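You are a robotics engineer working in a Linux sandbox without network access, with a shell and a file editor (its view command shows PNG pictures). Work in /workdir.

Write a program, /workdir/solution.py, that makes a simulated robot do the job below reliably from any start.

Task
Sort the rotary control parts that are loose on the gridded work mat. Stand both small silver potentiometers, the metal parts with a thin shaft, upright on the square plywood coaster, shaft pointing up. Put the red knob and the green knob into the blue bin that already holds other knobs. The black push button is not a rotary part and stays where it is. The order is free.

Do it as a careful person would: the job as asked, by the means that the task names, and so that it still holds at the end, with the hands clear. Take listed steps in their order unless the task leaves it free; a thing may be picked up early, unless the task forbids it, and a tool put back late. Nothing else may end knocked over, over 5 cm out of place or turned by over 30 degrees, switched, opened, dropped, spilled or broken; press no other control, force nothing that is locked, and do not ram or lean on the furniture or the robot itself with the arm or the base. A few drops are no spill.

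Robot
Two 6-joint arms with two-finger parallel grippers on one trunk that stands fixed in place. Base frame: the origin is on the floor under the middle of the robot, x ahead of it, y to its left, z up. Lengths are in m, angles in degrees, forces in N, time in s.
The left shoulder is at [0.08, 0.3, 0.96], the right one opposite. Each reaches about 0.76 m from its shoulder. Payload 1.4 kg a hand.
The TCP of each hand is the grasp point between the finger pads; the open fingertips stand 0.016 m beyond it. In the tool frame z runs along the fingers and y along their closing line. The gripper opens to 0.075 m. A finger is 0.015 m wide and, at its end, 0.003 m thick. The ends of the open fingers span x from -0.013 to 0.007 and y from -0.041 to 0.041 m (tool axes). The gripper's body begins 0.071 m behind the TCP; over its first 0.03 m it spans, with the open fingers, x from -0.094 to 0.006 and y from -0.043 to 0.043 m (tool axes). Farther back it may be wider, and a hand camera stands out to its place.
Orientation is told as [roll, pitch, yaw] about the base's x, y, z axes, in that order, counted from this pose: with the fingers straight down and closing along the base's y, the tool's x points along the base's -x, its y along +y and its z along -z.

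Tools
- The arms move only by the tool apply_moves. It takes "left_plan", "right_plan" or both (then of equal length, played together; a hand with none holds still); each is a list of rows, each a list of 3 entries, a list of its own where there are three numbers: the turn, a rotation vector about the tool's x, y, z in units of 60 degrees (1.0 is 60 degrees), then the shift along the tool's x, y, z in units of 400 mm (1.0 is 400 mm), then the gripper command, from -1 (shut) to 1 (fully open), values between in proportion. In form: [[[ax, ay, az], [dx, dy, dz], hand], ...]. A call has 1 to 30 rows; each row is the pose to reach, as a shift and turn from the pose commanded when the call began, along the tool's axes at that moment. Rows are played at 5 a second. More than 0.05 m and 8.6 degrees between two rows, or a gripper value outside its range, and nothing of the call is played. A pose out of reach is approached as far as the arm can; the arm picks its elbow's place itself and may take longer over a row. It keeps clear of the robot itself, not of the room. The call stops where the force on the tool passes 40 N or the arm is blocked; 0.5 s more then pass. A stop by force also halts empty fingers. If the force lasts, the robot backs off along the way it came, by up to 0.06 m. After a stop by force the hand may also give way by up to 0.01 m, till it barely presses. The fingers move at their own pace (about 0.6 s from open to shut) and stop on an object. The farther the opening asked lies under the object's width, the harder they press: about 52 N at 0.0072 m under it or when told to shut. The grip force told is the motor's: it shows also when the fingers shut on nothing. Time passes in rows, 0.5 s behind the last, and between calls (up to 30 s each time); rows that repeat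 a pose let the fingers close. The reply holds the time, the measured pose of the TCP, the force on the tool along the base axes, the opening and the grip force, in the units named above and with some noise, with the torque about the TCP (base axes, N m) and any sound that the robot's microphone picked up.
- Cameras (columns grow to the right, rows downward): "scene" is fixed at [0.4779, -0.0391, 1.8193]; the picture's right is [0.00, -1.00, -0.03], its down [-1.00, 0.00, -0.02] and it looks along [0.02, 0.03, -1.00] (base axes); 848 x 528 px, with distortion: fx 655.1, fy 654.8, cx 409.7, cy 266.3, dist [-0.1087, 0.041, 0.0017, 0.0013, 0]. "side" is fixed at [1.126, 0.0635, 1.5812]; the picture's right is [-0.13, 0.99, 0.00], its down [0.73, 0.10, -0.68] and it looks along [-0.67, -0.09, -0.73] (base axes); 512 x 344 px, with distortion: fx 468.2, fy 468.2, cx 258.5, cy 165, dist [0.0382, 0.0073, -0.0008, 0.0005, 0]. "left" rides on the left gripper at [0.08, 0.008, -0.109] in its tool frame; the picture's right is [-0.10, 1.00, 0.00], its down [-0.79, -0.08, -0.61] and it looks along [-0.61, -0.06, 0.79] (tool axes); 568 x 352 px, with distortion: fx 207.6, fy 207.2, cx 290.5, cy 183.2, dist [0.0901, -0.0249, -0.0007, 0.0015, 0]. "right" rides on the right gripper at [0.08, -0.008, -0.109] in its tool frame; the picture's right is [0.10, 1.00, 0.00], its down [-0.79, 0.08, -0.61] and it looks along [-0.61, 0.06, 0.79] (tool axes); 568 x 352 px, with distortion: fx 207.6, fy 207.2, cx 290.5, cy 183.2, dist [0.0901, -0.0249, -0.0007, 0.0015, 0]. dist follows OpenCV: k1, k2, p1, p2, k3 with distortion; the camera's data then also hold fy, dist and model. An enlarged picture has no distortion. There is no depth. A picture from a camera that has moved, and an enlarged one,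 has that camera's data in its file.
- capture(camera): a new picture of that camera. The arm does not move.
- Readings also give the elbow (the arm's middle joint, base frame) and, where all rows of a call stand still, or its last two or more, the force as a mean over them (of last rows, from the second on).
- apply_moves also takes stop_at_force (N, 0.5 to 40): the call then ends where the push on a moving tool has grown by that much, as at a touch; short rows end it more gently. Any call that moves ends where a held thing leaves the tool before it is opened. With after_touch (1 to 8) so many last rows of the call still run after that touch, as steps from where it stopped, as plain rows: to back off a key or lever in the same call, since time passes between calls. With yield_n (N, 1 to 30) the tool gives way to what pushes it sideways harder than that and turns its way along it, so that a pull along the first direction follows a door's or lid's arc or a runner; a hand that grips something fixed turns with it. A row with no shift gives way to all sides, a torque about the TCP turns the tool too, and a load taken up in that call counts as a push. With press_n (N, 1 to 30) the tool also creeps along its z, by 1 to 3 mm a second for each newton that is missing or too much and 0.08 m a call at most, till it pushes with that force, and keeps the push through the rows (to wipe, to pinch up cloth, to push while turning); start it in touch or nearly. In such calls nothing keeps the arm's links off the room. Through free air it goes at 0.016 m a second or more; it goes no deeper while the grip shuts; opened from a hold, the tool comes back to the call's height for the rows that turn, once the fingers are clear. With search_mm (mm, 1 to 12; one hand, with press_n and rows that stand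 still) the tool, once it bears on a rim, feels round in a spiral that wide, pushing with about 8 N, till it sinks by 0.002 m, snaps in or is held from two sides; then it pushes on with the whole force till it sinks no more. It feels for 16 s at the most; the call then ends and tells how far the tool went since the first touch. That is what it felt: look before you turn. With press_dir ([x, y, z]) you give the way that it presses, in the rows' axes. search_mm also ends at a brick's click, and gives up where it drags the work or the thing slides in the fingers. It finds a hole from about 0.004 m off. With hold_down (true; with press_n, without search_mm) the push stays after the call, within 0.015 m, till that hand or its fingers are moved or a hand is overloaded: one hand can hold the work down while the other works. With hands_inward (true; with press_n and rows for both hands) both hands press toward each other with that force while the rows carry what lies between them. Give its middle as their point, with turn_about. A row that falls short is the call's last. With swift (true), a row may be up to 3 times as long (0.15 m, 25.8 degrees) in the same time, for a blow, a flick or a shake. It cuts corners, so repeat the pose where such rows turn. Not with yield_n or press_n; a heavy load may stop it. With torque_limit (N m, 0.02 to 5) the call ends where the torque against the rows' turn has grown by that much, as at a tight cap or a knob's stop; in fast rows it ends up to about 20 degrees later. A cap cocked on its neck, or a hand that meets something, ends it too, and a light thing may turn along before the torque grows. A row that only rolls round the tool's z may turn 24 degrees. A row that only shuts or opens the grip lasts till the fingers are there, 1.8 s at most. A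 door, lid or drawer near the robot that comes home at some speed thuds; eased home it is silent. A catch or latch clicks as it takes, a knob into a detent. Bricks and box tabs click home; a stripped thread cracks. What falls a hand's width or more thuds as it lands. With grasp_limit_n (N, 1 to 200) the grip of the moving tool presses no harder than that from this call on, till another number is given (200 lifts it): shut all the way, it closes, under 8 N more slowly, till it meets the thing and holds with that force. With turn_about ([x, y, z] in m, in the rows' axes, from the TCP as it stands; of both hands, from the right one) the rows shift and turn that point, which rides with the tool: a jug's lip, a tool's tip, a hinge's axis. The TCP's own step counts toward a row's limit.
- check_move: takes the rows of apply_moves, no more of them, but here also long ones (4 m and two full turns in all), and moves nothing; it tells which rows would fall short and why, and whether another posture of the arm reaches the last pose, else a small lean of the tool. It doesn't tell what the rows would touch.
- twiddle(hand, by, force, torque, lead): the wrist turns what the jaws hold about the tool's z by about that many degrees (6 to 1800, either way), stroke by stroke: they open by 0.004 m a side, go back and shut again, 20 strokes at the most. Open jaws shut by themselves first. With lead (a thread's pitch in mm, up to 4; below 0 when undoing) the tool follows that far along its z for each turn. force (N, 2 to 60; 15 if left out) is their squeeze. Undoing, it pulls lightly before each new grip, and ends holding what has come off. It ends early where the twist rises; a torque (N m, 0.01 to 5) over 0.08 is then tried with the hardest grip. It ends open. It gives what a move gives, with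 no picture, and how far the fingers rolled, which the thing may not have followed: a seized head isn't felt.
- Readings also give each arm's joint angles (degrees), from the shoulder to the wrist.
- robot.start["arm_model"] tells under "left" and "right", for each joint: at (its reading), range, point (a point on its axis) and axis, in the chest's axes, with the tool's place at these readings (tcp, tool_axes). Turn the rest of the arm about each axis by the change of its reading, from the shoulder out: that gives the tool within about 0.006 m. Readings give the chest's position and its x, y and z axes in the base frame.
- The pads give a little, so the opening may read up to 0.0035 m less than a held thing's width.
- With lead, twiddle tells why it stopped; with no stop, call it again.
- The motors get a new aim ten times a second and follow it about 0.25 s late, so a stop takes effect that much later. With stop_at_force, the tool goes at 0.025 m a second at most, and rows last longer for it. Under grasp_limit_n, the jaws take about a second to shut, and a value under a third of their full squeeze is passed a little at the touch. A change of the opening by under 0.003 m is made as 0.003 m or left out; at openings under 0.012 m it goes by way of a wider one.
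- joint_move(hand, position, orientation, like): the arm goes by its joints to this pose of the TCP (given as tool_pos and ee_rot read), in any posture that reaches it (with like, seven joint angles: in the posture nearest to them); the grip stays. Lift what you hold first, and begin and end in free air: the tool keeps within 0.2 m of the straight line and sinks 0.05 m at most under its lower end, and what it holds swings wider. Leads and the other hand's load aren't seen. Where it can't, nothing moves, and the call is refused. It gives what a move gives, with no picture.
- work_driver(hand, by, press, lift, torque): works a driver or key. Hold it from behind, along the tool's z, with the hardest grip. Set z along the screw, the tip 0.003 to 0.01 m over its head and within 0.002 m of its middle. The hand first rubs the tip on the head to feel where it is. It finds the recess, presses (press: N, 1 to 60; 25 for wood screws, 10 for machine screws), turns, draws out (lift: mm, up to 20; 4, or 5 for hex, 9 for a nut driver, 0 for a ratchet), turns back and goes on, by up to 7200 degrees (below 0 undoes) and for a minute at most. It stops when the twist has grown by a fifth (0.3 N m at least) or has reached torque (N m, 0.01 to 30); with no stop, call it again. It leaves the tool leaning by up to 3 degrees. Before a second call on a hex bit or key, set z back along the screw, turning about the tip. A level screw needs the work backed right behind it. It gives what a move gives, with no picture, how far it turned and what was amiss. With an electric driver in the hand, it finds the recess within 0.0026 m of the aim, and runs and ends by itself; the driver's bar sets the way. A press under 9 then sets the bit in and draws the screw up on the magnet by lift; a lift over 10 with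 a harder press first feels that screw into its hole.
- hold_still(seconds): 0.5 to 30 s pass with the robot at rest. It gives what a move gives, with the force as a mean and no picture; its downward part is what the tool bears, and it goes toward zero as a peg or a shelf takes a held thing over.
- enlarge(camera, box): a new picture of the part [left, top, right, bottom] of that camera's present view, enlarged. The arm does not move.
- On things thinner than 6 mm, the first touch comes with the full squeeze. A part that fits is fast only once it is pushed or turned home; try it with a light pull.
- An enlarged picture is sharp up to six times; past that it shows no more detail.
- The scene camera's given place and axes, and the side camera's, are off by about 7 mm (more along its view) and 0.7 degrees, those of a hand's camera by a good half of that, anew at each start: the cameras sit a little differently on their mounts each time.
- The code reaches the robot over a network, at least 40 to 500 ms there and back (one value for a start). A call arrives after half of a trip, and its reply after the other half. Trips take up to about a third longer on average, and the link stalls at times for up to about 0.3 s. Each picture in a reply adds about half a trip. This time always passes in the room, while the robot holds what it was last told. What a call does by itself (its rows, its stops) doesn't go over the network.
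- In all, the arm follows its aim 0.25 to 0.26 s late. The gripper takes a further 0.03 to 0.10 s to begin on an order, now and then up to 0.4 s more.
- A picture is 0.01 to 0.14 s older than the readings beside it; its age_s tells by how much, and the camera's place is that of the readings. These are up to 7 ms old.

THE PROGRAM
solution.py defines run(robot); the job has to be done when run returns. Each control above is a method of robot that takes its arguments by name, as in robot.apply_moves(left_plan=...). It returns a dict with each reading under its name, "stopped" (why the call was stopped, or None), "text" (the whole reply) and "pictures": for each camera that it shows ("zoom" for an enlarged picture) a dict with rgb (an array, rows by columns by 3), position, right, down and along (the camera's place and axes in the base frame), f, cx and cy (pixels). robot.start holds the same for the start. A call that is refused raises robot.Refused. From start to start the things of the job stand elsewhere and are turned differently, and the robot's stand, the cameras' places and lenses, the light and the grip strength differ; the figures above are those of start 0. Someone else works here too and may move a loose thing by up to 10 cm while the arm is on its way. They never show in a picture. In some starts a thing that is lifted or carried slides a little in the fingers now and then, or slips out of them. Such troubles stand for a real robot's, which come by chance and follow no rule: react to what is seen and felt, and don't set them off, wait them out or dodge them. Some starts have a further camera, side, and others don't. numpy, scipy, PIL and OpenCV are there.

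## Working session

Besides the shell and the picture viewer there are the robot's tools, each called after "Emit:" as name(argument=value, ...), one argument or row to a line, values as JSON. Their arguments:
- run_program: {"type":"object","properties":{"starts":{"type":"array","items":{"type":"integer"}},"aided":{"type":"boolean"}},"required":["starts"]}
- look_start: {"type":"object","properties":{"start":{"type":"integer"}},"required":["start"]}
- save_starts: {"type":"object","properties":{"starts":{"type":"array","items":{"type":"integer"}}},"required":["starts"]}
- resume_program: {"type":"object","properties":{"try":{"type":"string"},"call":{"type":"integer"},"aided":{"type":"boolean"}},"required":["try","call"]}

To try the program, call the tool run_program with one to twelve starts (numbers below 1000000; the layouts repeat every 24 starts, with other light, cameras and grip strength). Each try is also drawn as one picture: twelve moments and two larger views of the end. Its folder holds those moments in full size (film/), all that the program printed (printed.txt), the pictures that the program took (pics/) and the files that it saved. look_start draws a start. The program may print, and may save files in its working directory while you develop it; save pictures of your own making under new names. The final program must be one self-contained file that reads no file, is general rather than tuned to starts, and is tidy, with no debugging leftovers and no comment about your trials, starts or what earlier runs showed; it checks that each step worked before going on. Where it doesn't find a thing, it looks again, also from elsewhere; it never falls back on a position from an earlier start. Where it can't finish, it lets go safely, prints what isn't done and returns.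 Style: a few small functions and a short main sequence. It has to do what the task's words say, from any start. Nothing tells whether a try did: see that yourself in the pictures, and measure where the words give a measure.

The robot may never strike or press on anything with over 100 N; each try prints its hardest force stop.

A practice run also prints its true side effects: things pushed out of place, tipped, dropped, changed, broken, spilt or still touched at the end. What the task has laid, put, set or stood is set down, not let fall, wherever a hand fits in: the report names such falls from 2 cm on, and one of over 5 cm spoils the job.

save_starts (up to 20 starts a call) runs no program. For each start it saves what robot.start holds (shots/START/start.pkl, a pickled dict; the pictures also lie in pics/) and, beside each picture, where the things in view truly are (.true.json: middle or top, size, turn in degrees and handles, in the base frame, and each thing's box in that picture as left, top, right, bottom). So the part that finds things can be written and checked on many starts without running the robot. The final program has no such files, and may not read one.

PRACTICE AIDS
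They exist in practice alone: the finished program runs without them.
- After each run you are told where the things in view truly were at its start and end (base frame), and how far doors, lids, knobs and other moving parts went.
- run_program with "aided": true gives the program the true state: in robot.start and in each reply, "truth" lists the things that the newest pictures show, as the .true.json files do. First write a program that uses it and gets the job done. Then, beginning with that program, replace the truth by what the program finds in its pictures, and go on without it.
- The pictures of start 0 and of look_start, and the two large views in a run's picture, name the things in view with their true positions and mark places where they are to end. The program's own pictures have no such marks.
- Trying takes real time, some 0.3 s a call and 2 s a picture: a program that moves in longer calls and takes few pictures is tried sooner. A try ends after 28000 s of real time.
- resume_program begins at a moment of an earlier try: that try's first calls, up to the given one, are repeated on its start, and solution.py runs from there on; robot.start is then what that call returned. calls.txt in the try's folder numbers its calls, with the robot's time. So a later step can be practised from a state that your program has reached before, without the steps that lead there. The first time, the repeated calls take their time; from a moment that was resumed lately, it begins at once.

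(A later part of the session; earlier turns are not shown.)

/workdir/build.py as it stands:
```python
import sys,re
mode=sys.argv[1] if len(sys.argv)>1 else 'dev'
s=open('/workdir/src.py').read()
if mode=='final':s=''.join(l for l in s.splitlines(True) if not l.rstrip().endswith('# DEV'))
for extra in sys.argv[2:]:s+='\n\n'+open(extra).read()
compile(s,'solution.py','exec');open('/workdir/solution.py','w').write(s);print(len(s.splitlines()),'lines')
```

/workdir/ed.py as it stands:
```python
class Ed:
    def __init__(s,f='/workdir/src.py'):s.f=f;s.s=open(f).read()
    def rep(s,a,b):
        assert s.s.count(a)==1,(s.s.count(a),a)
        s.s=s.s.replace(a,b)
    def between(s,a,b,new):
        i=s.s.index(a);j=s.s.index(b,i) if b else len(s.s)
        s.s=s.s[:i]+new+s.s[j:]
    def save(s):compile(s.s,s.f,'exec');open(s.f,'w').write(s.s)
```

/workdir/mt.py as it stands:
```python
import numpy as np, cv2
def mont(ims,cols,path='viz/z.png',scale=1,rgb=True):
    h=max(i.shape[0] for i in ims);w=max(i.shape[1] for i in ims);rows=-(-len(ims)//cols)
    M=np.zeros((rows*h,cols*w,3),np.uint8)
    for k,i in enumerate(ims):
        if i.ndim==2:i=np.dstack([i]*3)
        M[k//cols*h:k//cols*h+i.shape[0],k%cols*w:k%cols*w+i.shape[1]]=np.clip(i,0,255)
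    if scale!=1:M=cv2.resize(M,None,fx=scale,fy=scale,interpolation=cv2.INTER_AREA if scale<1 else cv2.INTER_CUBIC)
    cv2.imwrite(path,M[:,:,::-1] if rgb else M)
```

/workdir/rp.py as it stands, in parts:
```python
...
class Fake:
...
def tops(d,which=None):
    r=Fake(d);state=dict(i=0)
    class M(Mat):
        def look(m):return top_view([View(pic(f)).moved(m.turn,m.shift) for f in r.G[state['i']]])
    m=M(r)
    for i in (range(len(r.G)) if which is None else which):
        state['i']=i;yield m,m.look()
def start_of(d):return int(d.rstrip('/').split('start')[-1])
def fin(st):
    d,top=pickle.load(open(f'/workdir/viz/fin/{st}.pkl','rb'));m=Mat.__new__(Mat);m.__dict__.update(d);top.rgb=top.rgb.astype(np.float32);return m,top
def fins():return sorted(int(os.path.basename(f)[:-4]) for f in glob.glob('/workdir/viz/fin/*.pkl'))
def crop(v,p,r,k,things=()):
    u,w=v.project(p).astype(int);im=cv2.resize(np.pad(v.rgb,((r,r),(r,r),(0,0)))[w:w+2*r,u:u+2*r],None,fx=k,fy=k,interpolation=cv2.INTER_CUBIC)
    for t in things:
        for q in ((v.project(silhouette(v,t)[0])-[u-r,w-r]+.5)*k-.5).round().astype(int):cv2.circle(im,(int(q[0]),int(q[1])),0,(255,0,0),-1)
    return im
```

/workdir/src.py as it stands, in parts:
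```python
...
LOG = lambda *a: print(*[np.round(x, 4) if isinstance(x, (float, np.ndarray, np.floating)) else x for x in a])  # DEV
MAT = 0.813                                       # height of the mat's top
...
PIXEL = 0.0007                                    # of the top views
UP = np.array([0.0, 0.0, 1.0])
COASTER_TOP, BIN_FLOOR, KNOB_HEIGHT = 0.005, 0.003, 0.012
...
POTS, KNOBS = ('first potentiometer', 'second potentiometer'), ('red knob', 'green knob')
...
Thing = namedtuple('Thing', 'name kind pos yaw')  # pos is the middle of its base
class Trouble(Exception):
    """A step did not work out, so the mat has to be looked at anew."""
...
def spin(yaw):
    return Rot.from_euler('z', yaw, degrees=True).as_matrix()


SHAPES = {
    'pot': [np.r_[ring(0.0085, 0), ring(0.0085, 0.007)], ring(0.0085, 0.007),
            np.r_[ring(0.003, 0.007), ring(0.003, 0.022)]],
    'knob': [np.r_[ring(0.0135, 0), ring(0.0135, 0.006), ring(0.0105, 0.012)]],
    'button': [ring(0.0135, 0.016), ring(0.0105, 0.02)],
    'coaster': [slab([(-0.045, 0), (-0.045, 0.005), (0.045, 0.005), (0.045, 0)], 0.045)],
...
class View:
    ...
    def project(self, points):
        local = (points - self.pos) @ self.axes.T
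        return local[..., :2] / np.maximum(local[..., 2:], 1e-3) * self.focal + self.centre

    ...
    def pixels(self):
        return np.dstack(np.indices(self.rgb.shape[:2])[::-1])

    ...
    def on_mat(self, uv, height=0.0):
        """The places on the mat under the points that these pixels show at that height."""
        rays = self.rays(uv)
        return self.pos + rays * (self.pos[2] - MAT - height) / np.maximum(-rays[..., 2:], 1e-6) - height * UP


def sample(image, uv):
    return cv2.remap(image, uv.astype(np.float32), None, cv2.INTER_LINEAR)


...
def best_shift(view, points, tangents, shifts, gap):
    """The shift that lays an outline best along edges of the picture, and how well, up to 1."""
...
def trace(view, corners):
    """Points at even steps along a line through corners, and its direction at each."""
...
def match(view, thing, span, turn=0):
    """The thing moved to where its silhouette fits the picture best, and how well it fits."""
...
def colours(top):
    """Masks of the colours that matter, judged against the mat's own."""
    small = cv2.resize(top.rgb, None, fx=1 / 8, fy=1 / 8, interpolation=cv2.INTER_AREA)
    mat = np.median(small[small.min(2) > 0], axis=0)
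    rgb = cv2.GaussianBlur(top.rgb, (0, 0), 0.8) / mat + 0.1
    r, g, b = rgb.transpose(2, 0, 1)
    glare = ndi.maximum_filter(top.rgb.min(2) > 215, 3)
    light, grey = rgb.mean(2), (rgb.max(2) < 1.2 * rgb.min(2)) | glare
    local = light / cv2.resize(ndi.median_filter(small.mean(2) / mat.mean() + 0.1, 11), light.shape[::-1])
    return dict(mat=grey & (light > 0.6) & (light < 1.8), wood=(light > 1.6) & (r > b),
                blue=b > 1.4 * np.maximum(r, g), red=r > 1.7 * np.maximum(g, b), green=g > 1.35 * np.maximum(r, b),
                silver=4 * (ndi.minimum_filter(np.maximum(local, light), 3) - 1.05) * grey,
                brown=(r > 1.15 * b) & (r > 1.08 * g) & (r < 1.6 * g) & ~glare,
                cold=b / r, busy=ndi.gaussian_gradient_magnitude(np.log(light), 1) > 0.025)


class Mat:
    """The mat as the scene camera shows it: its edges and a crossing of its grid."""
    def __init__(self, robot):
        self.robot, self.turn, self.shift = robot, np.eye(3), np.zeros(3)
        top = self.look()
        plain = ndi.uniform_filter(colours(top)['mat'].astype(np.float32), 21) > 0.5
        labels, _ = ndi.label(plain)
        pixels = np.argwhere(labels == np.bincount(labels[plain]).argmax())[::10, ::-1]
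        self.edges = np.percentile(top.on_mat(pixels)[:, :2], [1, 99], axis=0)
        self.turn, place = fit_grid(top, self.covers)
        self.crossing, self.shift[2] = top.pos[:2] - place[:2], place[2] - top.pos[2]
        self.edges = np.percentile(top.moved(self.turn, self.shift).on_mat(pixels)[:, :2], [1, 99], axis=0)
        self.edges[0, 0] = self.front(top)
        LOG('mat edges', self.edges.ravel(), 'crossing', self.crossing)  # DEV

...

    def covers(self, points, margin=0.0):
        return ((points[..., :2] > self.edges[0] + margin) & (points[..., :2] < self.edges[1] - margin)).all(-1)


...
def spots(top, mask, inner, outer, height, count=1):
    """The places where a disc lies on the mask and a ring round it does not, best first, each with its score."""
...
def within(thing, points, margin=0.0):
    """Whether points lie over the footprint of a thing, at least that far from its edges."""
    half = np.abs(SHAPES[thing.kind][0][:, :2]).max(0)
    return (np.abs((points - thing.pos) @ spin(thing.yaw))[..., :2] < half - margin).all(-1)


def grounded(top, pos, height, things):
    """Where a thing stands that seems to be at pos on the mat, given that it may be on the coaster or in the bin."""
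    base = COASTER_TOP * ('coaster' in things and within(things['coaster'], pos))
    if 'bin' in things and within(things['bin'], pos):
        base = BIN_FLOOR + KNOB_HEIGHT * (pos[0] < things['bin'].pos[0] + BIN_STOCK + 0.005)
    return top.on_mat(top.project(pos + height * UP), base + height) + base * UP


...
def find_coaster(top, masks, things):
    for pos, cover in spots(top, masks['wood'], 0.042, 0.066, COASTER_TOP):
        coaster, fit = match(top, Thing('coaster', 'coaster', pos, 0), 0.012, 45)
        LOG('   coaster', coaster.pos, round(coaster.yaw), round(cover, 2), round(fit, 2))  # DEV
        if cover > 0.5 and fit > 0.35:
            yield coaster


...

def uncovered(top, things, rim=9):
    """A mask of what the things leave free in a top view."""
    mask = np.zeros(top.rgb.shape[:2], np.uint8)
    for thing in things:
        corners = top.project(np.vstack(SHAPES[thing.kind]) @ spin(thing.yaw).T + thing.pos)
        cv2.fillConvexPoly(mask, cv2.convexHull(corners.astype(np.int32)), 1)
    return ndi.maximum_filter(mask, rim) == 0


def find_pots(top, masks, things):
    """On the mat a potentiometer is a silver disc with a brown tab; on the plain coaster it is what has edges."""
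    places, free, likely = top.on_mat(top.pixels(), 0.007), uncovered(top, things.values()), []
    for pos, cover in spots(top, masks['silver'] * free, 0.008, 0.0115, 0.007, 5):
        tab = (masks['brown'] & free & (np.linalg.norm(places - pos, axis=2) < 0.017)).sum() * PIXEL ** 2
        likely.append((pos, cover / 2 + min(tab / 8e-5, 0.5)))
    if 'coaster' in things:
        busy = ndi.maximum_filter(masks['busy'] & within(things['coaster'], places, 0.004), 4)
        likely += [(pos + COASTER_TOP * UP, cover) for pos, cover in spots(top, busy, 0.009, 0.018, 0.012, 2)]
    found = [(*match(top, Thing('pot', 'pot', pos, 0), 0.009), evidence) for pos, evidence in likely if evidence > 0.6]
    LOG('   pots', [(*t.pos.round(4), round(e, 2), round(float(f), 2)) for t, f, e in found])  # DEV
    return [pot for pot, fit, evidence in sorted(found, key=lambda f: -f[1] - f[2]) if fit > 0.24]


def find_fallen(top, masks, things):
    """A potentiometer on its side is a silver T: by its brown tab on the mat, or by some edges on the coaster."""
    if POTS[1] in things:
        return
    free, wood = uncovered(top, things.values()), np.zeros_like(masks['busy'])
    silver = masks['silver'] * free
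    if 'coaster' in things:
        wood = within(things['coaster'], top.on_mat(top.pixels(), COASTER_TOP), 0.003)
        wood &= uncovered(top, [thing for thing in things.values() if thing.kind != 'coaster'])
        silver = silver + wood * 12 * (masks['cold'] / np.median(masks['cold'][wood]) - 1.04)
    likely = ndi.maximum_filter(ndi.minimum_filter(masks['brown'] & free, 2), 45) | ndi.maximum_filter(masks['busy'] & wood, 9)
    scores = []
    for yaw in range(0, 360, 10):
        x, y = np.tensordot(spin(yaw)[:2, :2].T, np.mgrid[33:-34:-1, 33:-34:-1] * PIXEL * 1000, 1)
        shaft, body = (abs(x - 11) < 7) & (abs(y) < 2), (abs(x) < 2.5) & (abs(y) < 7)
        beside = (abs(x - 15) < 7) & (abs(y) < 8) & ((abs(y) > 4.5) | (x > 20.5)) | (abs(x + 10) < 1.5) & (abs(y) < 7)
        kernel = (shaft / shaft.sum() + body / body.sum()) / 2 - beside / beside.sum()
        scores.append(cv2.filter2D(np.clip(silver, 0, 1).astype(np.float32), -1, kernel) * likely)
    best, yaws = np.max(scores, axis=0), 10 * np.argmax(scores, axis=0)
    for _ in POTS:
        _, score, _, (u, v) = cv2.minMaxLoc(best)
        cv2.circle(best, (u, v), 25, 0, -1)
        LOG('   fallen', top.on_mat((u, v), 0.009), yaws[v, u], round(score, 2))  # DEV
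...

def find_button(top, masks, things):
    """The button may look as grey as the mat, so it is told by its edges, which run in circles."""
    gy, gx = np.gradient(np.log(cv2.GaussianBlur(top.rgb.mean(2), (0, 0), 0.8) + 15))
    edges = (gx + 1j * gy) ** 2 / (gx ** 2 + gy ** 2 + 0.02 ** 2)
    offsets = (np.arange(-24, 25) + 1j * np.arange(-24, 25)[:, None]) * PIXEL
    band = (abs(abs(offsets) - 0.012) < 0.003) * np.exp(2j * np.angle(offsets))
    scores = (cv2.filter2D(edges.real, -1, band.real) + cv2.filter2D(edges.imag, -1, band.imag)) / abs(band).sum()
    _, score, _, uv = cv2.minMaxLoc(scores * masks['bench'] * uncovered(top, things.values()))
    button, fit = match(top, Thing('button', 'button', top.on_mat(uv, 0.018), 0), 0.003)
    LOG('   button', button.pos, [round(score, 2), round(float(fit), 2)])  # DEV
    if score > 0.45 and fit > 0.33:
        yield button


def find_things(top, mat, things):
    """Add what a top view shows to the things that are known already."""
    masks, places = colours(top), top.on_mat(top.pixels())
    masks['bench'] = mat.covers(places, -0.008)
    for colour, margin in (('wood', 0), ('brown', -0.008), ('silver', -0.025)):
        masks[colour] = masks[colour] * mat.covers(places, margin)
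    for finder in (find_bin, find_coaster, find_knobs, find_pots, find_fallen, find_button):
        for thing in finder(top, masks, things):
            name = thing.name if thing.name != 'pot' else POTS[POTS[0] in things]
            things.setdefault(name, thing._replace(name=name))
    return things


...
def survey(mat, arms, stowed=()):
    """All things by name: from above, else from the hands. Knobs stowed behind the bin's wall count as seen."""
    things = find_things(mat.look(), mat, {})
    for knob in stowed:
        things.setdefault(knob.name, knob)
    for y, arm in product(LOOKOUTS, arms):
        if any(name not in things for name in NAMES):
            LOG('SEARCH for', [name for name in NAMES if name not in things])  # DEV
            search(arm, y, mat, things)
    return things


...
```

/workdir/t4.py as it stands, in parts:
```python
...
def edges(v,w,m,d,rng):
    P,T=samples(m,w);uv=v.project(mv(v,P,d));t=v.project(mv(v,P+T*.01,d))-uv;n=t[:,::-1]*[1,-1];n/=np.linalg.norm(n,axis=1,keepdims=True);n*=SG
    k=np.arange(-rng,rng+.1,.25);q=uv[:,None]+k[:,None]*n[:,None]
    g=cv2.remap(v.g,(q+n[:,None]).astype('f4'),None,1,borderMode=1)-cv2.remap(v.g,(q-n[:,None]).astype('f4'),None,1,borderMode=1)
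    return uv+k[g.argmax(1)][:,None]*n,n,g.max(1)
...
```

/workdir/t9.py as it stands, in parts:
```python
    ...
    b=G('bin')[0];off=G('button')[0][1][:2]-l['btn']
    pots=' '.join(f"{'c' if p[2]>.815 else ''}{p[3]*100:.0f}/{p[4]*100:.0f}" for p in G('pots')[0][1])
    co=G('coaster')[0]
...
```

```bash
cd /workdir && cat > t13.py <<'E'
from rp import *
from mt import mont
src.LOG=lambda *a:0
import sys
ims=[]
os.makedirs('viz/tops',exist_ok=True)
for d in sorted(glob.glob('runs/018_*')):
    st=start_of(d)
    for i,(m,top) in enumerate(tops(d)):
        top.rgb=top.rgb.round().astype(np.uint8)
        pickle.dump((dict(edges=m.edges,crossing=m.crossing),top),open(f'viz/fin/{st*100+i}.pkl','wb'))
    print(st,i)
E
python t13.py; mkdir -p viz/lay; mv viz/fin/?????.pkl viz/lay/; ls viz/lay
```

```text
133 9
144 9
145 8
150 14
13300.pkl
13301.pkl
13302.pkl
13303.pkl
13304.pkl
13305.pkl
13306.pkl
13307.pkl
13308.pkl
13309.pkl
14400.pkl
14401.pkl
14402.pkl
14403.pkl
14404.pkl
14405.pkl
14406.pkl
14407.pkl
14408.pkl
14409.pkl
14500.pkl
14501.pkl
14502.pkl
14503.pkl
14504.pkl
14505.pkl
14506.pkl
14507.pkl
14508.pkl
15000.pkl
15001.pkl
15002.pkl
15003.pkl
15004.pkl
15005.pkl
15006.pkl
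15007.pkl
15008.pkl
15009.pkl
15010.pkl
15011.pkl
15012.pkl
15013.pkl
15014.pkl
```

```bash
cd /workdir && cat >> rp.py <<'E'
def lay(k):
    d,top=pickle.load(open(f'/workdir/viz/lay/{k}.pkl','rb'));m=Mat.__new__(Mat);m.__dict__.update(d);top.rgb=top.rgb.astype(np.float32);return m,top
E
cat > t11.py <<'E'
from rp import *
from mt import mont
C=[(14403,.615,.2),(14409,.615,.2),(14403,.585,.027),(14503,.605,.283),(14504,.605,.283),(14508,.56,.29),(14503,.53,.147),(15003,.5,.26),(15004,.5,.26),(15014,.5,.26),(15003,.548,.368),(13303,.69,.05)]
ims=[]
for k,x,y in C:
    m,top=lay(k);ims.append(crop(top,np.array([x,y,MAT+.009]),55,3))
mont(ims,4)
E
python t11.py; for s in 145 133; do grep -E "JOB|set down|grip|FALLEN|Looking" runs/018_start$s/printed.txt | sed 's/  */ /g' | cut -c1-150 | sed -n '/FALLEN laid/,$p' | grep -A6 -E "JOB.*potent" | cut -c1-140; done
```

```text
JOB left first potentiometer [0.5297 0.1474 0.813 ] -> [0.55 0.3 0.813] 8.9422
 grip 0 w 0.0147 29.8 at [0.528 0.1441 0.8318] F [-1.7, 0.7, 1.6]
 set down [ 1. -1.3 1. ]
 grip 0.036 w 0.036 0.2 at [0.5438 0.2985 0.8305] F [-3.1, 0.2, 1.0]
FALLEN? [(array([0.735, 0.217, 0.818]), 180)]
JOB left first potentiometer [0.5476 0.3003 0.813 ] -> [0.6984 0.2375 0.818 ] 1.9958
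 grip 0 w 0.0046 31.4 at [0.5428 0.3003 0.8415] F [-2.3, 0.1, 1.6]
 set down [-0.4 -0.1 0.7]
 grip 0.024 w 0.0245 0.2 at [0.6938 0.2387 0.8474] F [-5.3, 0.7, 0.8]
FALLEN? [(array([0.605, 0.283, 0.813]), 90)]
JOB right red knob [ 0.6242 -0.0866 0.813 ] -> [ 0.7464 -0.1842 0.816 ] 9.0536
 grip 0 w 0.0266 30.0 at [ 0.6171 -0.0827 0.8274] F [-6.6, -3.3, 0.2]
--
JOB left second potentiometer [0.6052 0.2832 0.813 ] -> [0.55 0.3 0.813] 24.5655
 grip 0 w 0.0168 31.0 at [0.6028 0.287 0.8336] F [-0.3, -0.8, 0.0]
 set down [-2.9 -0.3 -3.2]
 grip 0.036 w 0.036 0.0 at [0.5403 0.2992 0.827 ] F [-2.1, 0.7, 1.4]
FALLEN? []
JOB left first potentiometer [ 0.5279 -0.1201 0.813 ] -> [0.6779 0.0621 0.818 ] 2.0287
 grip 0 w 0.0046 31.4 at [ 0.5235 -0.1162 0.8411] F [-4.0, 3.0, 0.3]
 set down [ 0.4 -1.2 0.1]
 grip 0.024 w 0.0244 0.1 at [0.6736 0.0633 0.8453] F [-8.3, 3.6, 0.0]
FALLEN? [(array([0.613, 0.141, 0.813]), 70)]
JOB right green knob [ 0.5863 -0.1314 0.813 ] -> [ 0.7189 -0.1786 0.823 ] 5.885
 grip 0 w 0.0264 29.8 at [ 0.5804 -0.1312 0.8305] F [-2.0, -1.0, 1.0]
--
JOB left second potentiometer [0.6134 0.1407 0.813 ] -> [0.55 0.33 0.813] 104.2445
 grip 0 w 0.0224 26.5 at [0.6124 0.1411 0.8326] F [1.4, -0.3, 0.0]
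left_gripper_width: 0.0
left_grip_force: 21.0
right_gripper_width: 0.035
right_grip_force: 0.0
Looking again: the left arm was stopped: stopped in row 11 (left hand): the held thing left the tool; the commanded pose is now the measured
--
JOB left second potentiometer [0.5655 0.3124 0.813 ] -> [0.55 0.3 0.813] 8.94
 grip 0 w 0.0149 29.7 at [0.5664 0.3086 0.8326] F [1.9, -0.9, 1.4]
 set down [-0.8 -0.1 -2.2]
 grip 0.036 w 0.036 0.0 at [0.5457 0.3006 0.8319] F [-1.2, -0.1, 0.5]
FALLEN? []
JOB left second potentiometer [0.5534 0.2995 0.813 ] -> [0.7121 0.0507 0.818 ] 3.1566
 grip 0 w 0.0046 31.1 at [0.548 0.2995 0.8399] F [-2.9, 0.8, 1.6]
 set down [-0.1 1.7 0.2]
 grip 0.024 w 0.0244 0.0 at [0.7058 0.0556 0.8442] F [-7.4, 2.9, 0.9]
FALLEN? []
```

View /workdir/viz/z.png

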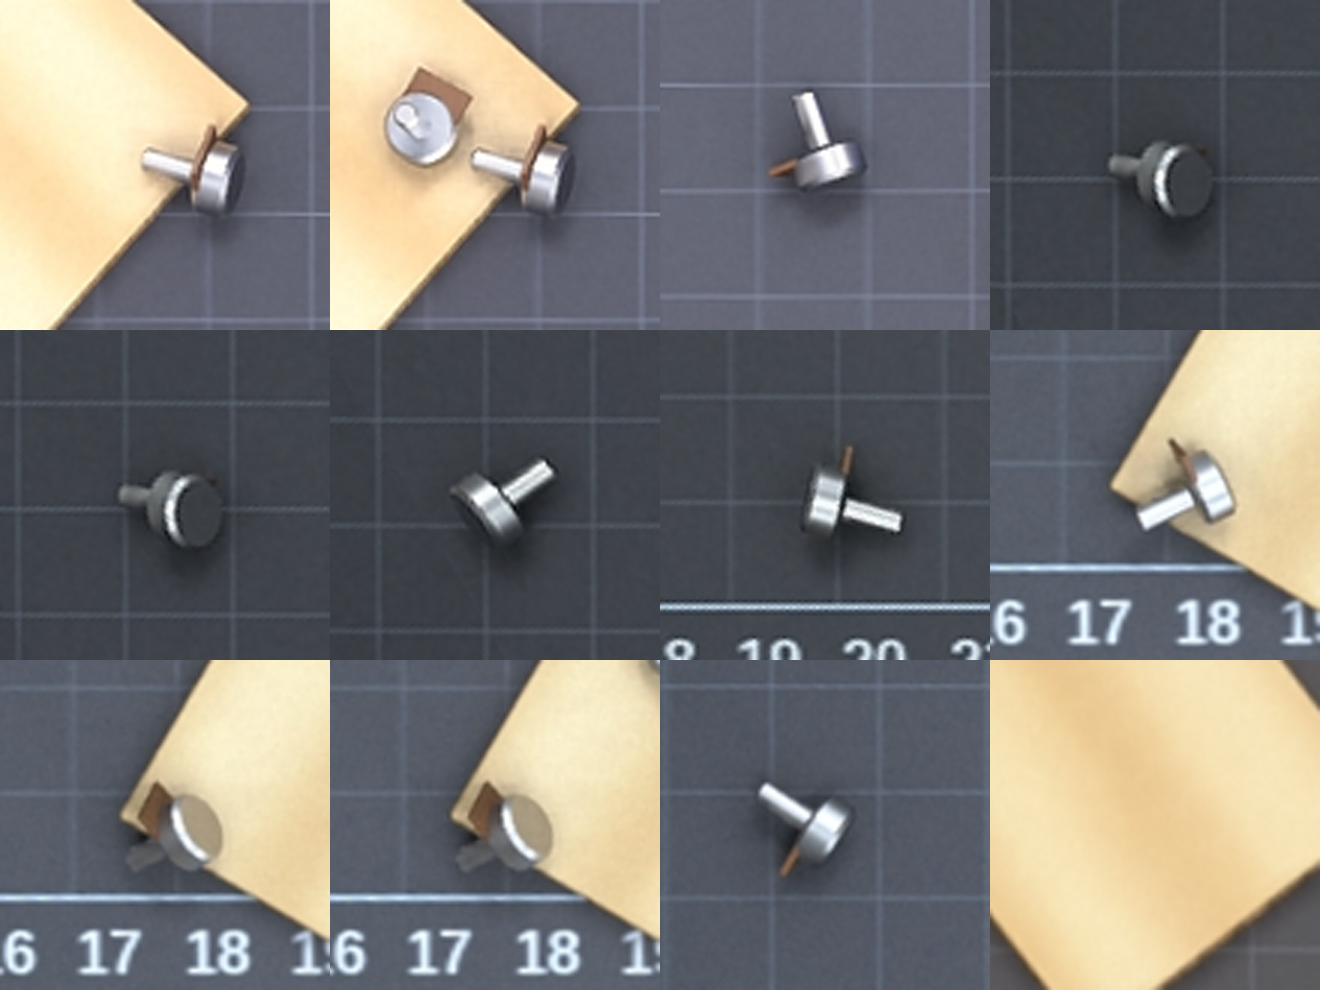

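```bash
cd /workdir && cat > t14.py <<'E'
# cache first views
from rp import *
src.LOG=lambda *a:0
os.makedirs('viz/first',exist_ok=True)
for d in sorted(glob.glob('runs/01[4-7]_*')):
    for m,top in tops(d,[0]):
        top.rgb=top.rgb.round().astype(np.uint8)
        pickle.dump((dict(edges=m.edges,crossing=m.crossing),top),open(f'viz/first/{start_of(d)}.pkl','wb'))
E
python t14.py; cat >> rp.py <<'E'
def first(k):
    d,top=pickle.load(open(f'/workdir/viz/first/{k}.pkl','rb'));m=Mat.__new__(Mat);m.__dict__.update(d);top.rgb=top.rgb.astype(np.float32);return m,top
E
cat > t11.py <<'E'
from rp import *
src.LOG=lambda *a:0
def parts(top,t):
    out=[]
    for part in SHAPES['pot']:
        part=part+t.pos;hull=cv2.convexHull(top.project(part).astype(np.float32),returnPoints=False)[:,0]
        out.append(best_shift(top,*trace(top,part[np.r_[hull,hull[0]]]),np.zeros((1,3)),1.2)[1])
    return out
def circ(top,t):
    gy, gx = np.gradient(np.log(cv2.GaussianBlur(top.rgb.mean(2), (0, 0), 0.8) + 15))
    u,v=top.project(t.pos+.007*UP);y,x=np.mgrid[int(v)-20:int(v)+21,int(u)-20:int(u)+21]
    o=((x-u)+1j*(y-v))*PIXEL;e=((gx+1j*gy)**2/(gx**2+gy**2+.02**2))[y,x];b=abs(abs(o)-.0085)<.0012
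    return (e*np.exp(-2j*np.angle(o))).real[b].mean()
def row(top,p):
    t,f=match(top,Thing('p','pot',p,0),.009);return np.r_[f,parts(top,t),circ(top,t)]
for nm,fn in(('mat',first),('coaster',fin)):
    R=[]
    for st in fins():
        if nm=='coaster' and st>=144:continue
        m,top=fn(st);T={};mk=colours(top);P=top.on_mat(top.pixels())
        for c,g in (('wood',0),('brown',-.008),('silver',-.025)):mk[c]=mk[c]*m.covers(P,g)
        for f in(find_bin,find_coaster,find_knobs):
            for t in f(top,mk,T):T[t.name]=t
        ps=find_pots(top,mk,T)
        if len(ps)!=2:print(nm,st,len(ps))
        R+=[row(top,t.pos) for t in ps]
    R=np.array(R);print(nm,len(R));print(np.sort(R,0)[[0,1,2,len(R)//2,-1]].round(2))
C=[(14403,.612,.192),(14403,.585,.027),(14503,.605,.283),(14508,.56,.29),(14503,.53,.147),(15003,.5063,.2606),(15004,.502,.263),(15003,.548,.368)]
for k,x,y in C:
    m,top=lay(k);print(k,row(top,np.array([x,y,MAT+.005*(x<.51)])).round(2))
E
python t11.py
```

```text
mat 42
[[0.41 0.36 0.5  0.15 0.6 ]
 [0.41 0.36 0.5  0.15 0.6 ]
 [0.41 0.36 0.51 0.16 0.62]
 [0.49 0.48 0.59 0.28 0.72]
 [0.56 0.65 0.66 0.49 0.83]]
coaster 38
[[0.28 0.25 0.29 0.05 0.33]
 [0.32 0.31 0.37 0.08 0.4 ]
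 [0.33 0.32 0.38 0.12 0.41]
 [0.4  0.42 0.46 0.26 0.6 ]
 [0.52 0.57 0.55 0.45 0.75]]
14403 [0.16 0.18 0.2  0.04 0.24]
14403 [0.21 0.18 0.17 0.39 0.2 ]
14503 [ 0.19  0.24  0.31 -0.08  0.38]
14508 [0.18 0.07 0.16 0.42 0.22]
14503 [0.13 0.1  0.18 0.09 0.17]
15003 [0.26 0.29 0.3  0.09 0.37]
15004 [0.2  0.21 0.21 0.19 0.27]
15003 [0.21 0.21 0.23 0.18 0.28]
```

```bash
cd /workdir && cat > t11.py <<'E'
from rp import *
from mt import mont
src.LOG=lambda *a:0
ims=[]
for k in [s for s in fins() if s<144]+[14409,15003,15004]:
    m,top=fin(k) if k<999 else lay(k);mk=colours(top);mk['wood']=mk['wood']*m.covers(top.on_mat(top.pixels()))
    c=next(find_coaster(top,mk,{}));u,v=top.project(c.pos).astype(int);s=np.s_[v-85:v+85,u-85:u+85]
    ims+= [top.rgb[s],np.clip(mk['silver'][s],0,1)*255]
mont(ims,10,scale=.9)
E
python t11.py
```

```text
(no output)
```

View /workdir/viz/z.png

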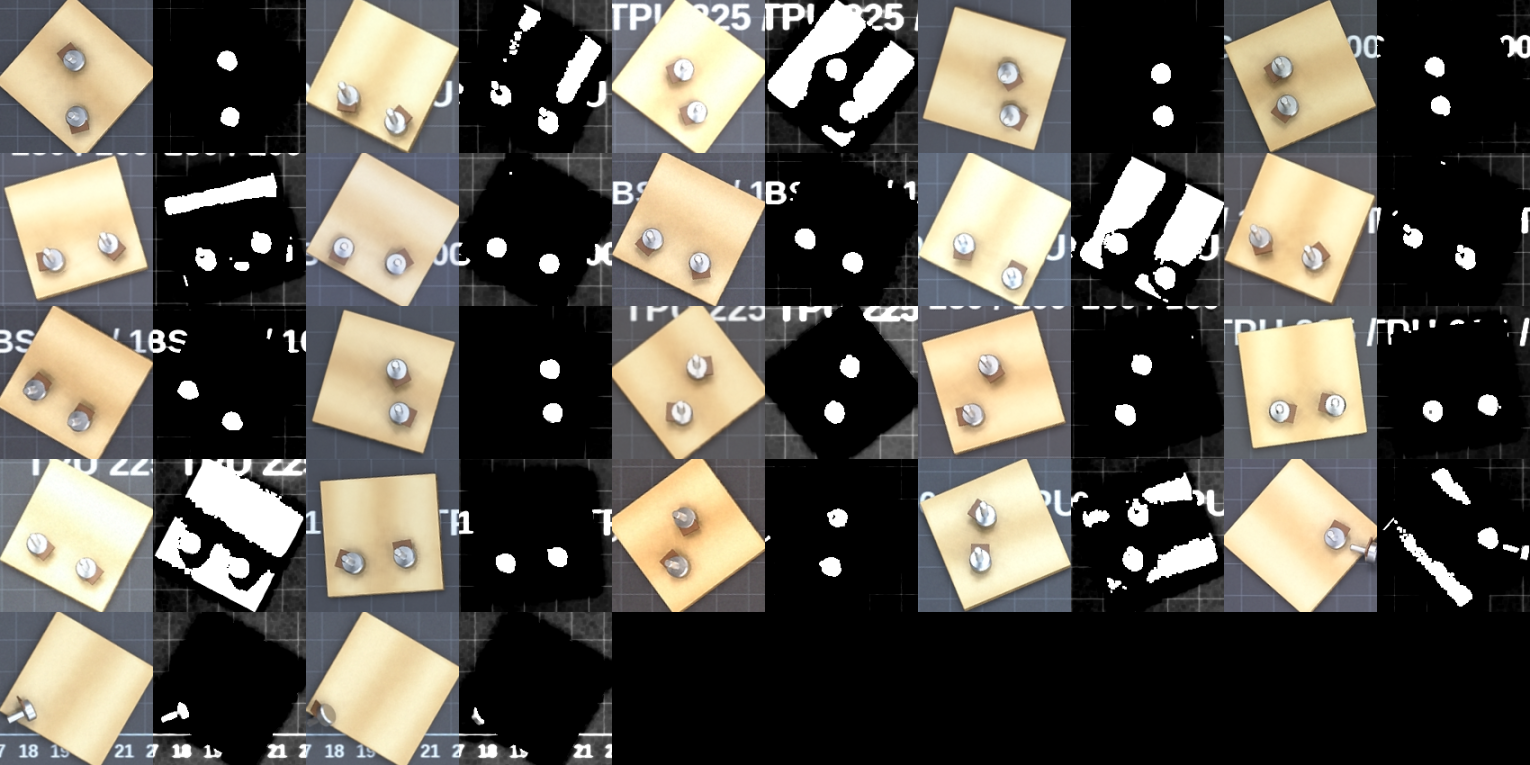

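```bash
cd /workdir && cat > p.py <<'E'
from ed import Ed
e=Ed()
e.rep("""                cold=b / r, busy=""","""                busy=""")
e.between("def find_pots(","def find_button(",'''def find_pots(top, masks, things):
    """A potentiometer is a silver disc: on the mat with a brown tab, on the bright coaster with sharp edges."""
    places, free, likely = top.on_mat(top.pixels(), 0.007), uncovered(top, things.values()), []
    for pos, cover in spots(top, masks['silver'] * free, 0.008, 0.0115, 0.007, 5):
        tab = (masks['brown'] & free & (np.linalg.norm(places - pos, axis=2) < 0.017)).sum() * PIXEL ** 2
        likely.append((pos, cover / 2 + min(tab / 8e-5, 0.5), 0.33))
    if 'coaster' in things:
        busy = masks['busy'] & within(things['coaster'], places, 0.004) & uncovered(top, things.values(), 'coaster')
        for pos, cover in spots(top, masks['silver'] * ndi.maximum_filter(busy, 9), 0.008, 0.018, 0.012, 2):
            likely.append((pos + COASTER_TOP * UP, cover, 0.22))
    found = [(*match(top, Thing('pot', 'pot', pos, 0), 0.009), evidence, needed) for pos, evidence, needed in likely if evidence > 0.6]
    LOG('   pots', [(*t.pos.round(4), round(e, 2), round(float(f), 2)) for t, f, e, _ in found])  # DEV
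    return [pot for pot, fit, evidence, needed in sorted(found, key=lambda f: -f[1] - f[2]) if fit > needed]


def find_fallen(top, masks, things):
    """A potentiometer on its side is a silver T that was not there at the first look."""
    if POTS[1] in things:
        return
    silver, scores = np.clip(masks['silver'] * masks['new'] * uncovered(top, things.values(), 'coaster'), 0, 1), []
    for yaw in range(0, 360, 10):
        x, y = np.tensordot(spin(yaw)[:2, :2].T, np.mgrid[33:-34:-1, 33:-34:-1] * PIXEL * 1000, 1)
        shaft, body = (abs(x - 11) < 7) & (abs(y) < 2), (abs(x) < 2.5) & (abs(y) < 7)
        beside = (abs(x - 15) < 7) & (abs(y) < 8) & ((abs(y) > 4.5) | (x > 20.5)) | (abs(x + 10) < 1.5) & (abs(y) < 7)
        kernel = (shaft / shaft.sum() + body / body.sum()) / 2 - beside / beside.sum()
        scores.append(cv2.filter2D(silver.astype(np.float32), -1, kernel))
    best, yaws = np.max(scores, axis=0), 10 * np.argmax(scores, axis=0)
    for _ in POTS:
        _, score, _, (u, v) = cv2.minMaxLoc(best)
        cv2.circle(best, (u, v), 40, 0, -1)
        LOG('   fallen', top.on_mat((u, v), 0.009), yaws[v, u], round(score, 2))  # DEV
        if score > 0.35:
            yield Thing('pot', 'fallen', grounded(top, top.on_mat((u, v), 0.009), 0.009, things), yaws[v, u])


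''')
e.between("def uncovered(","def find_pots(",'''def uncovered(top, things, apart_from=None):
    """A mask of what the things leave free in a top view."""
    mask = np.zeros(top.rgb.shape[:2], np.uint8)
    for thing in things:
        corners = top.project(np.vstack(SHAPES[thing.kind]) @ spin(thing.yaw).T + thing.pos)
        if thing.kind != apart_from:
            cv2.fillConvexPoly(mask, cv2.convexHull(corners.astype(np.int32)), 1)
    return ndi.maximum_filter(mask, 9) == 0


''')
e.rep("masks['bench'] = mat.covers(places, -0.008)","masks['bench'], masks['new'] = mat.covers(places, -0.008), mat.changes(top)")
e.rep("""        top = self.look()
        plain""","""        self.first = top = self.look()
        plain""")
e.rep('''    def covers(self, points''','''    def changes(self, top):
        """A mask of where a top view differs from the first one; empty if it is another camera's."""
        before = sample(self.first.rgb, self.first.project(top.on_mat(top.pixels())))
        ratio = cv2.GaussianBlur(top.rgb + 15, (0, 0), 1.5) / cv2.GaussianBlur(before + 15, (0, 0), 1.5)
        return ndi.maximum_filter(np.abs(np.log(ratio)).max(2) > 0.2, 7) & np.allclose(top.pos, self.first.pos)

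    def covers(self, points''')
e.rep("things = find_things(mat.look(), mat, {})\n        arms","things = find_things(mat.first, mat, {})\n        arms")
e.save()
E
python p.py; cat > t11.py <<'E'
from rp import *
OUT=[];src.LOG=lambda *a:OUT.append(a)
def show(k,m,top):
    OUT.clear();T=find_things(top,m,{});G=lambda k:[a for a in OUT if k in a[0]]
    pots=' '.join(f"{'c' if p[2]>.815 else ''}{p[3]*100:.0f}/{p[4]*100:.0f}" for p in G('pots')[0][1])
    if not G('fallen'):
        mk=colours(top);mk['silver']=mk['silver']*m.covers(top.on_mat(top.pixels()),-.025);mk['new']=m.changes(top);list(find_fallen(top,mk,{('x' if k==POTS[1] else k):t for k,t in T.items()}))
    print(k,len(T),pots,'|',*[f"{a[1][0]:.3f},{a[1][1]:.3f} {a[2]} {a[3]};" for a in G('fallen')],flush=True)
for st in fins():
    m,top=fin(st);m.first=first(st)[1];show(st,m,top)
for k in (14403,14409,14503,14504,14508,15003,15004,15014,13303,13307):
    m,top=lay(k);m.first=lay(k//100*100)[1];show(k,m,top)
E
python t11.py
```

```text
0 7 c89/40 c85/45 | 0.521,-0.168 0 0.25; 0.543,-0.002 0 0.22;
98 6 c95/41 c85/28 | 0.694,0.069 100 0.23; 0.556,-0.029 250 0.22;
101 7 c98/33 c95/36 | 0.661,0.260 70 0.24; 0.509,0.298 90 0.15;
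105 7 c97/40 c95/44 | 0.603,0.118 90 0.2; 0.628,0.132 160 0.17;
106 7 c89/38 c86/39 | 0.581,0.184 180 0.18; 0.552,-0.062 290 0.1;
110 7 c98/36 c94/36 | 0.574,-0.193 110 0.23; 0.599,-0.179 270 0.2;
119 7 c94/44 c93/45 | 0.807,-0.565 0 0.37; 0.651,-0.566 180 0.37;
121 7 c96/42 c94/41 | 0.526,-0.103 160 0.21; 0.520,-0.076 0 0.16;
122 7 c97/49 c97/39 | 0.758,0.185 90 0.43; 0.571,-0.017 180 0.18;
127 7 c91/38 c84/32 | 0.486,0.604 90 0.4; 0.527,-0.119 180 0.23;
128 7 c87/45 c87/45 | 0.514,-0.128 270 0.47; 0.539,-0.144 190 0.42;
129 7 c92/38 c91/43 | 0.725,0.227 90 0.12; 0.626,0.120 180 0.09;
133 7 c98/44 c96/37 | 0.586,-0.119 180 0.4; 0.529,-0.049 10 0.33;
134 7 c97/40 c95/43 | 0.575,-0.185 70 0.23; 0.622,-0.310 180 0.17;
135 7 c96/45 c94/52 | 0.502,-0.319 270 0.18; 0.552,-0.080 180 0.16;
136 7 c95/36 c81/35 | 0.634,0.062 310 0.48; 0.652,0.095 330 0.39;
137 7 c90/46 c90/40 | 0.501,0.440 170 0.5; 0.489,0.415 20 0.36;
139 7 c92/42 c83/40 | 0.503,0.614 180 0.41; 0.488,0.370 350 0.37;
141 7 c97/42 c94/41 | 0.574,-0.155 320 0.28; 0.689,0.131 330 0.22;
144 7  | 0.542,0.209 80 0.74; 0.539,0.036 40 0.51;
145 7  | 0.498,0.169 250 0.9; 0.526,0.282 90 0.81;
14403 7  | 0.614,0.189 80 0.78; 0.586,0.027 20 0.7;
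14409 7 c90/44 | 0.614,0.189 80 0.78; 0.531,-0.154 0 0.2;
14503 7  | 0.530,0.147 250 0.8; 0.605,0.283 90 0.45;
14504 7  | 0.530,0.147 250 0.8; 0.605,0.283 90 0.45;
14508 7 c83/38 | 0.558,0.292 300 0.8; 0.528,-0.106 160 0.26;
15003 7  | 0.501,0.247 110 0.9; 0.548,0.368 60 0.68;
15004 7  | 0.548,0.368 60 0.68; 0.488,0.250 30 0.38;
15014 7 c95/45 | 0.488,0.250 30 0.38; 0.519,0.011 290 0.18;
13303 7 90/56 | 0.613,0.141 70 0.66; 0.528,-0.058 330 0.33;
13307 7 c97/41 | 0.565,0.312 260 0.65; 0.585,-0.119 300 0.39;
```

```bash
cd /workdir && cat > p.py <<'E'
from ed import Ed
e=Ed()
e.rep("""    silver, scores = np.clip(masks['silver'] * masks['new'] * uncovered(top, things.values(), 'coaster'), 0, 1), []
""","""    silver, scores = (masks['silver'] > 0.7) & masks['new'] & uncovered(top, things.values(), 'coaster'), []
""")
e.save()
E
python p.py; sed -i 's/^for st in fins():/for st in (119,122,127,128,133,136,137,139,144,145):/' t11.py; python t11.py
```

```text
119 7 c94/44 c93/45 | 0.649,-0.565 180 0.36; 0.850,-0.565 180 0.34;
122 7 c97/49 c97/39 | 0.758,0.185 90 0.43; 0.755,0.212 280 0.14;
127 7 c91/38 c84/32 | 0.487,0.604 90 0.38; 0.475,0.577 50 0.22;
128 7 c87/45 c87/45 | 0.538,-0.142 190 0.72; 0.514,-0.128 270 0.37;
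133 7 c98/44 c96/37 | 0.584,-0.114 290 0.26; 0.497,0.526 270 0.18;
136 7 c95/36 c81/35 | 0.634,0.062 310 0.48; 0.652,0.095 330 0.39;
137 7 c90/46 c90/40 | 0.500,0.442 180 0.47; 0.490,0.416 20 0.38;
139 7 c92/42 c83/40 | 0.503,0.614 180 0.35; 0.489,0.375 270 0.33;
144 7  | 0.542,0.209 80 0.71; 0.539,0.036 40 0.47;
145 7  | 0.498,0.168 250 0.9; 0.526,0.282 90 0.79;
14403 7  | 0.614,0.189 80 0.76; 0.586,0.027 20 0.65;
14409 7 c90/44 | 0.614,0.189 80 0.76; 0.617,0.217 270 0.2;
14503 7  | 0.528,0.148 260 0.78; 0.605,0.284 90 0.41;
14504 7  | 0.530,0.147 250 0.78; 0.605,0.284 90 0.41;
14508 7 c83/38 | 0.558,0.292 300 0.78; 0.573,0.268 120 0.16;
15003 7  | 0.501,0.247 110 0.9; 0.548,0.368 60 0.64;
15004 6  | 0.548,0.368 60 0.63; 0.507,0.261 210 0.34;
15014 7 c95/45 | 0.508,0.261 210 0.35; 0.483,0.247 30 0.2;
13303 7 90/56 | 0.613,0.141 70 0.61; 0.497,0.533 270 0.21;
13307 7 c97/41 | 0.565,0.312 260 0.63; 0.558,0.285 70 0.26;
```

```bash
cd /workdir && grep -h "fingers \[" runs/018_*/printed.txt | sed 's/  */ /g' | cut -c1-80; grep -h " cell " runs/018_*/printed.txt | sed 's/  */ /g;s/[][]//g' | awk '{print $5, $6-$7}' | sort -k2 -n | awk '{printf "%s:%.2f ",$1,$2}' | cut -c1-700
cat > p.py <<'E'
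from ed import Ed
e=Ed()
e.rep("""    silver, scores = (masks['silver'] > 0.7) & masks['new'] & uncovered(top, things.values(), 'coaster'), []
""","""    silver, scores = np.clip(masks['silver'], 0, 1) * masks['new'] * uncovered(top, things.values(), 'coaster'), []
""")
e.rep("if fit < 0.15:\n        raise Trouble(f'the {thing.name} is not where","if fit < 0.2 and thing.kind != 'fallen':\n        raise Trouble(f'the {thing.name} is not where")
e.rep("(fit > 0.35)","(fit > 0.3)")
e.rep("for _ in range(14):","for _ in range(16):")
e.save()
E
python p.py; python build.py dev e6.py
```

```text
 fingers [-3.1 -2.5 0.1] [0.52 0.6 ] 1.3268
 fingers [ 3. -4. -1.7] [0.42 0.49] 0.9829
 fingers [ 1. -3.2 -1.3] [0.41 0.49] 2.1994
 fingers [ 5.3 -0.2 -6.5] [0.41 0.39] 1.8719
 fingers [ 1. -2.6 -5.5] [0.41 0.47] 0.8782
 fingers [ 9.3 1.9 -4.4] [0.53 0.36] 1.4265
 fingers [0.9 3.2 2.6] [0.64 0.46] 0.1391
 fingers [2.7 4.6 2.7] [0.63 0.48] 0.5768
0:0.00 1:0.01 1:0.01 3:0.02 2:0.03 1:0.05 2:0.05 6:0.06 4:0.07 6:0.08 1:0.13 2:0.17 6:0.18 1:0.19 1:0.23 2:0.24 3:0.31 4:0.32 2:0.33 3:0.33 3:0.36 4:0.37 4:0.39 4:0.48 6:0.50 4:0.51 3:0.53 2:0.54 7:0.60 3:0.63 3:0.66 3:0.66 6:0.70 5:0.77 2:0.79 7:0.88 3:0.91 6:0.95 6:0.97 3:1.00 7:1.02 6:1.07 4:1.09 5:1.12 5:1.14 4:1.15 6:1.18 7:1.20 6:1.25 6:1.28 5:1.30 6:1.33 5:1.35 7:1.38 7:1.38 5:1.45 6:1.45 5:1.47 6:1.48 6:1.48 7:1.48 6:1.49 6:1.50 6:1.54 6:1.57 7:1.58 6:1.59 4:1.63 5:1.67 6:1.79 5:1.80 6:1.83 5:1.91 7:1.97 6:1.98 5:2.13 7:2.19 7:2.35 7:2.40 7:2.58 6:2.59 6:2.60 6:2.61 7:2.64 7:2.76 7:2.77 
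1075 lines
```

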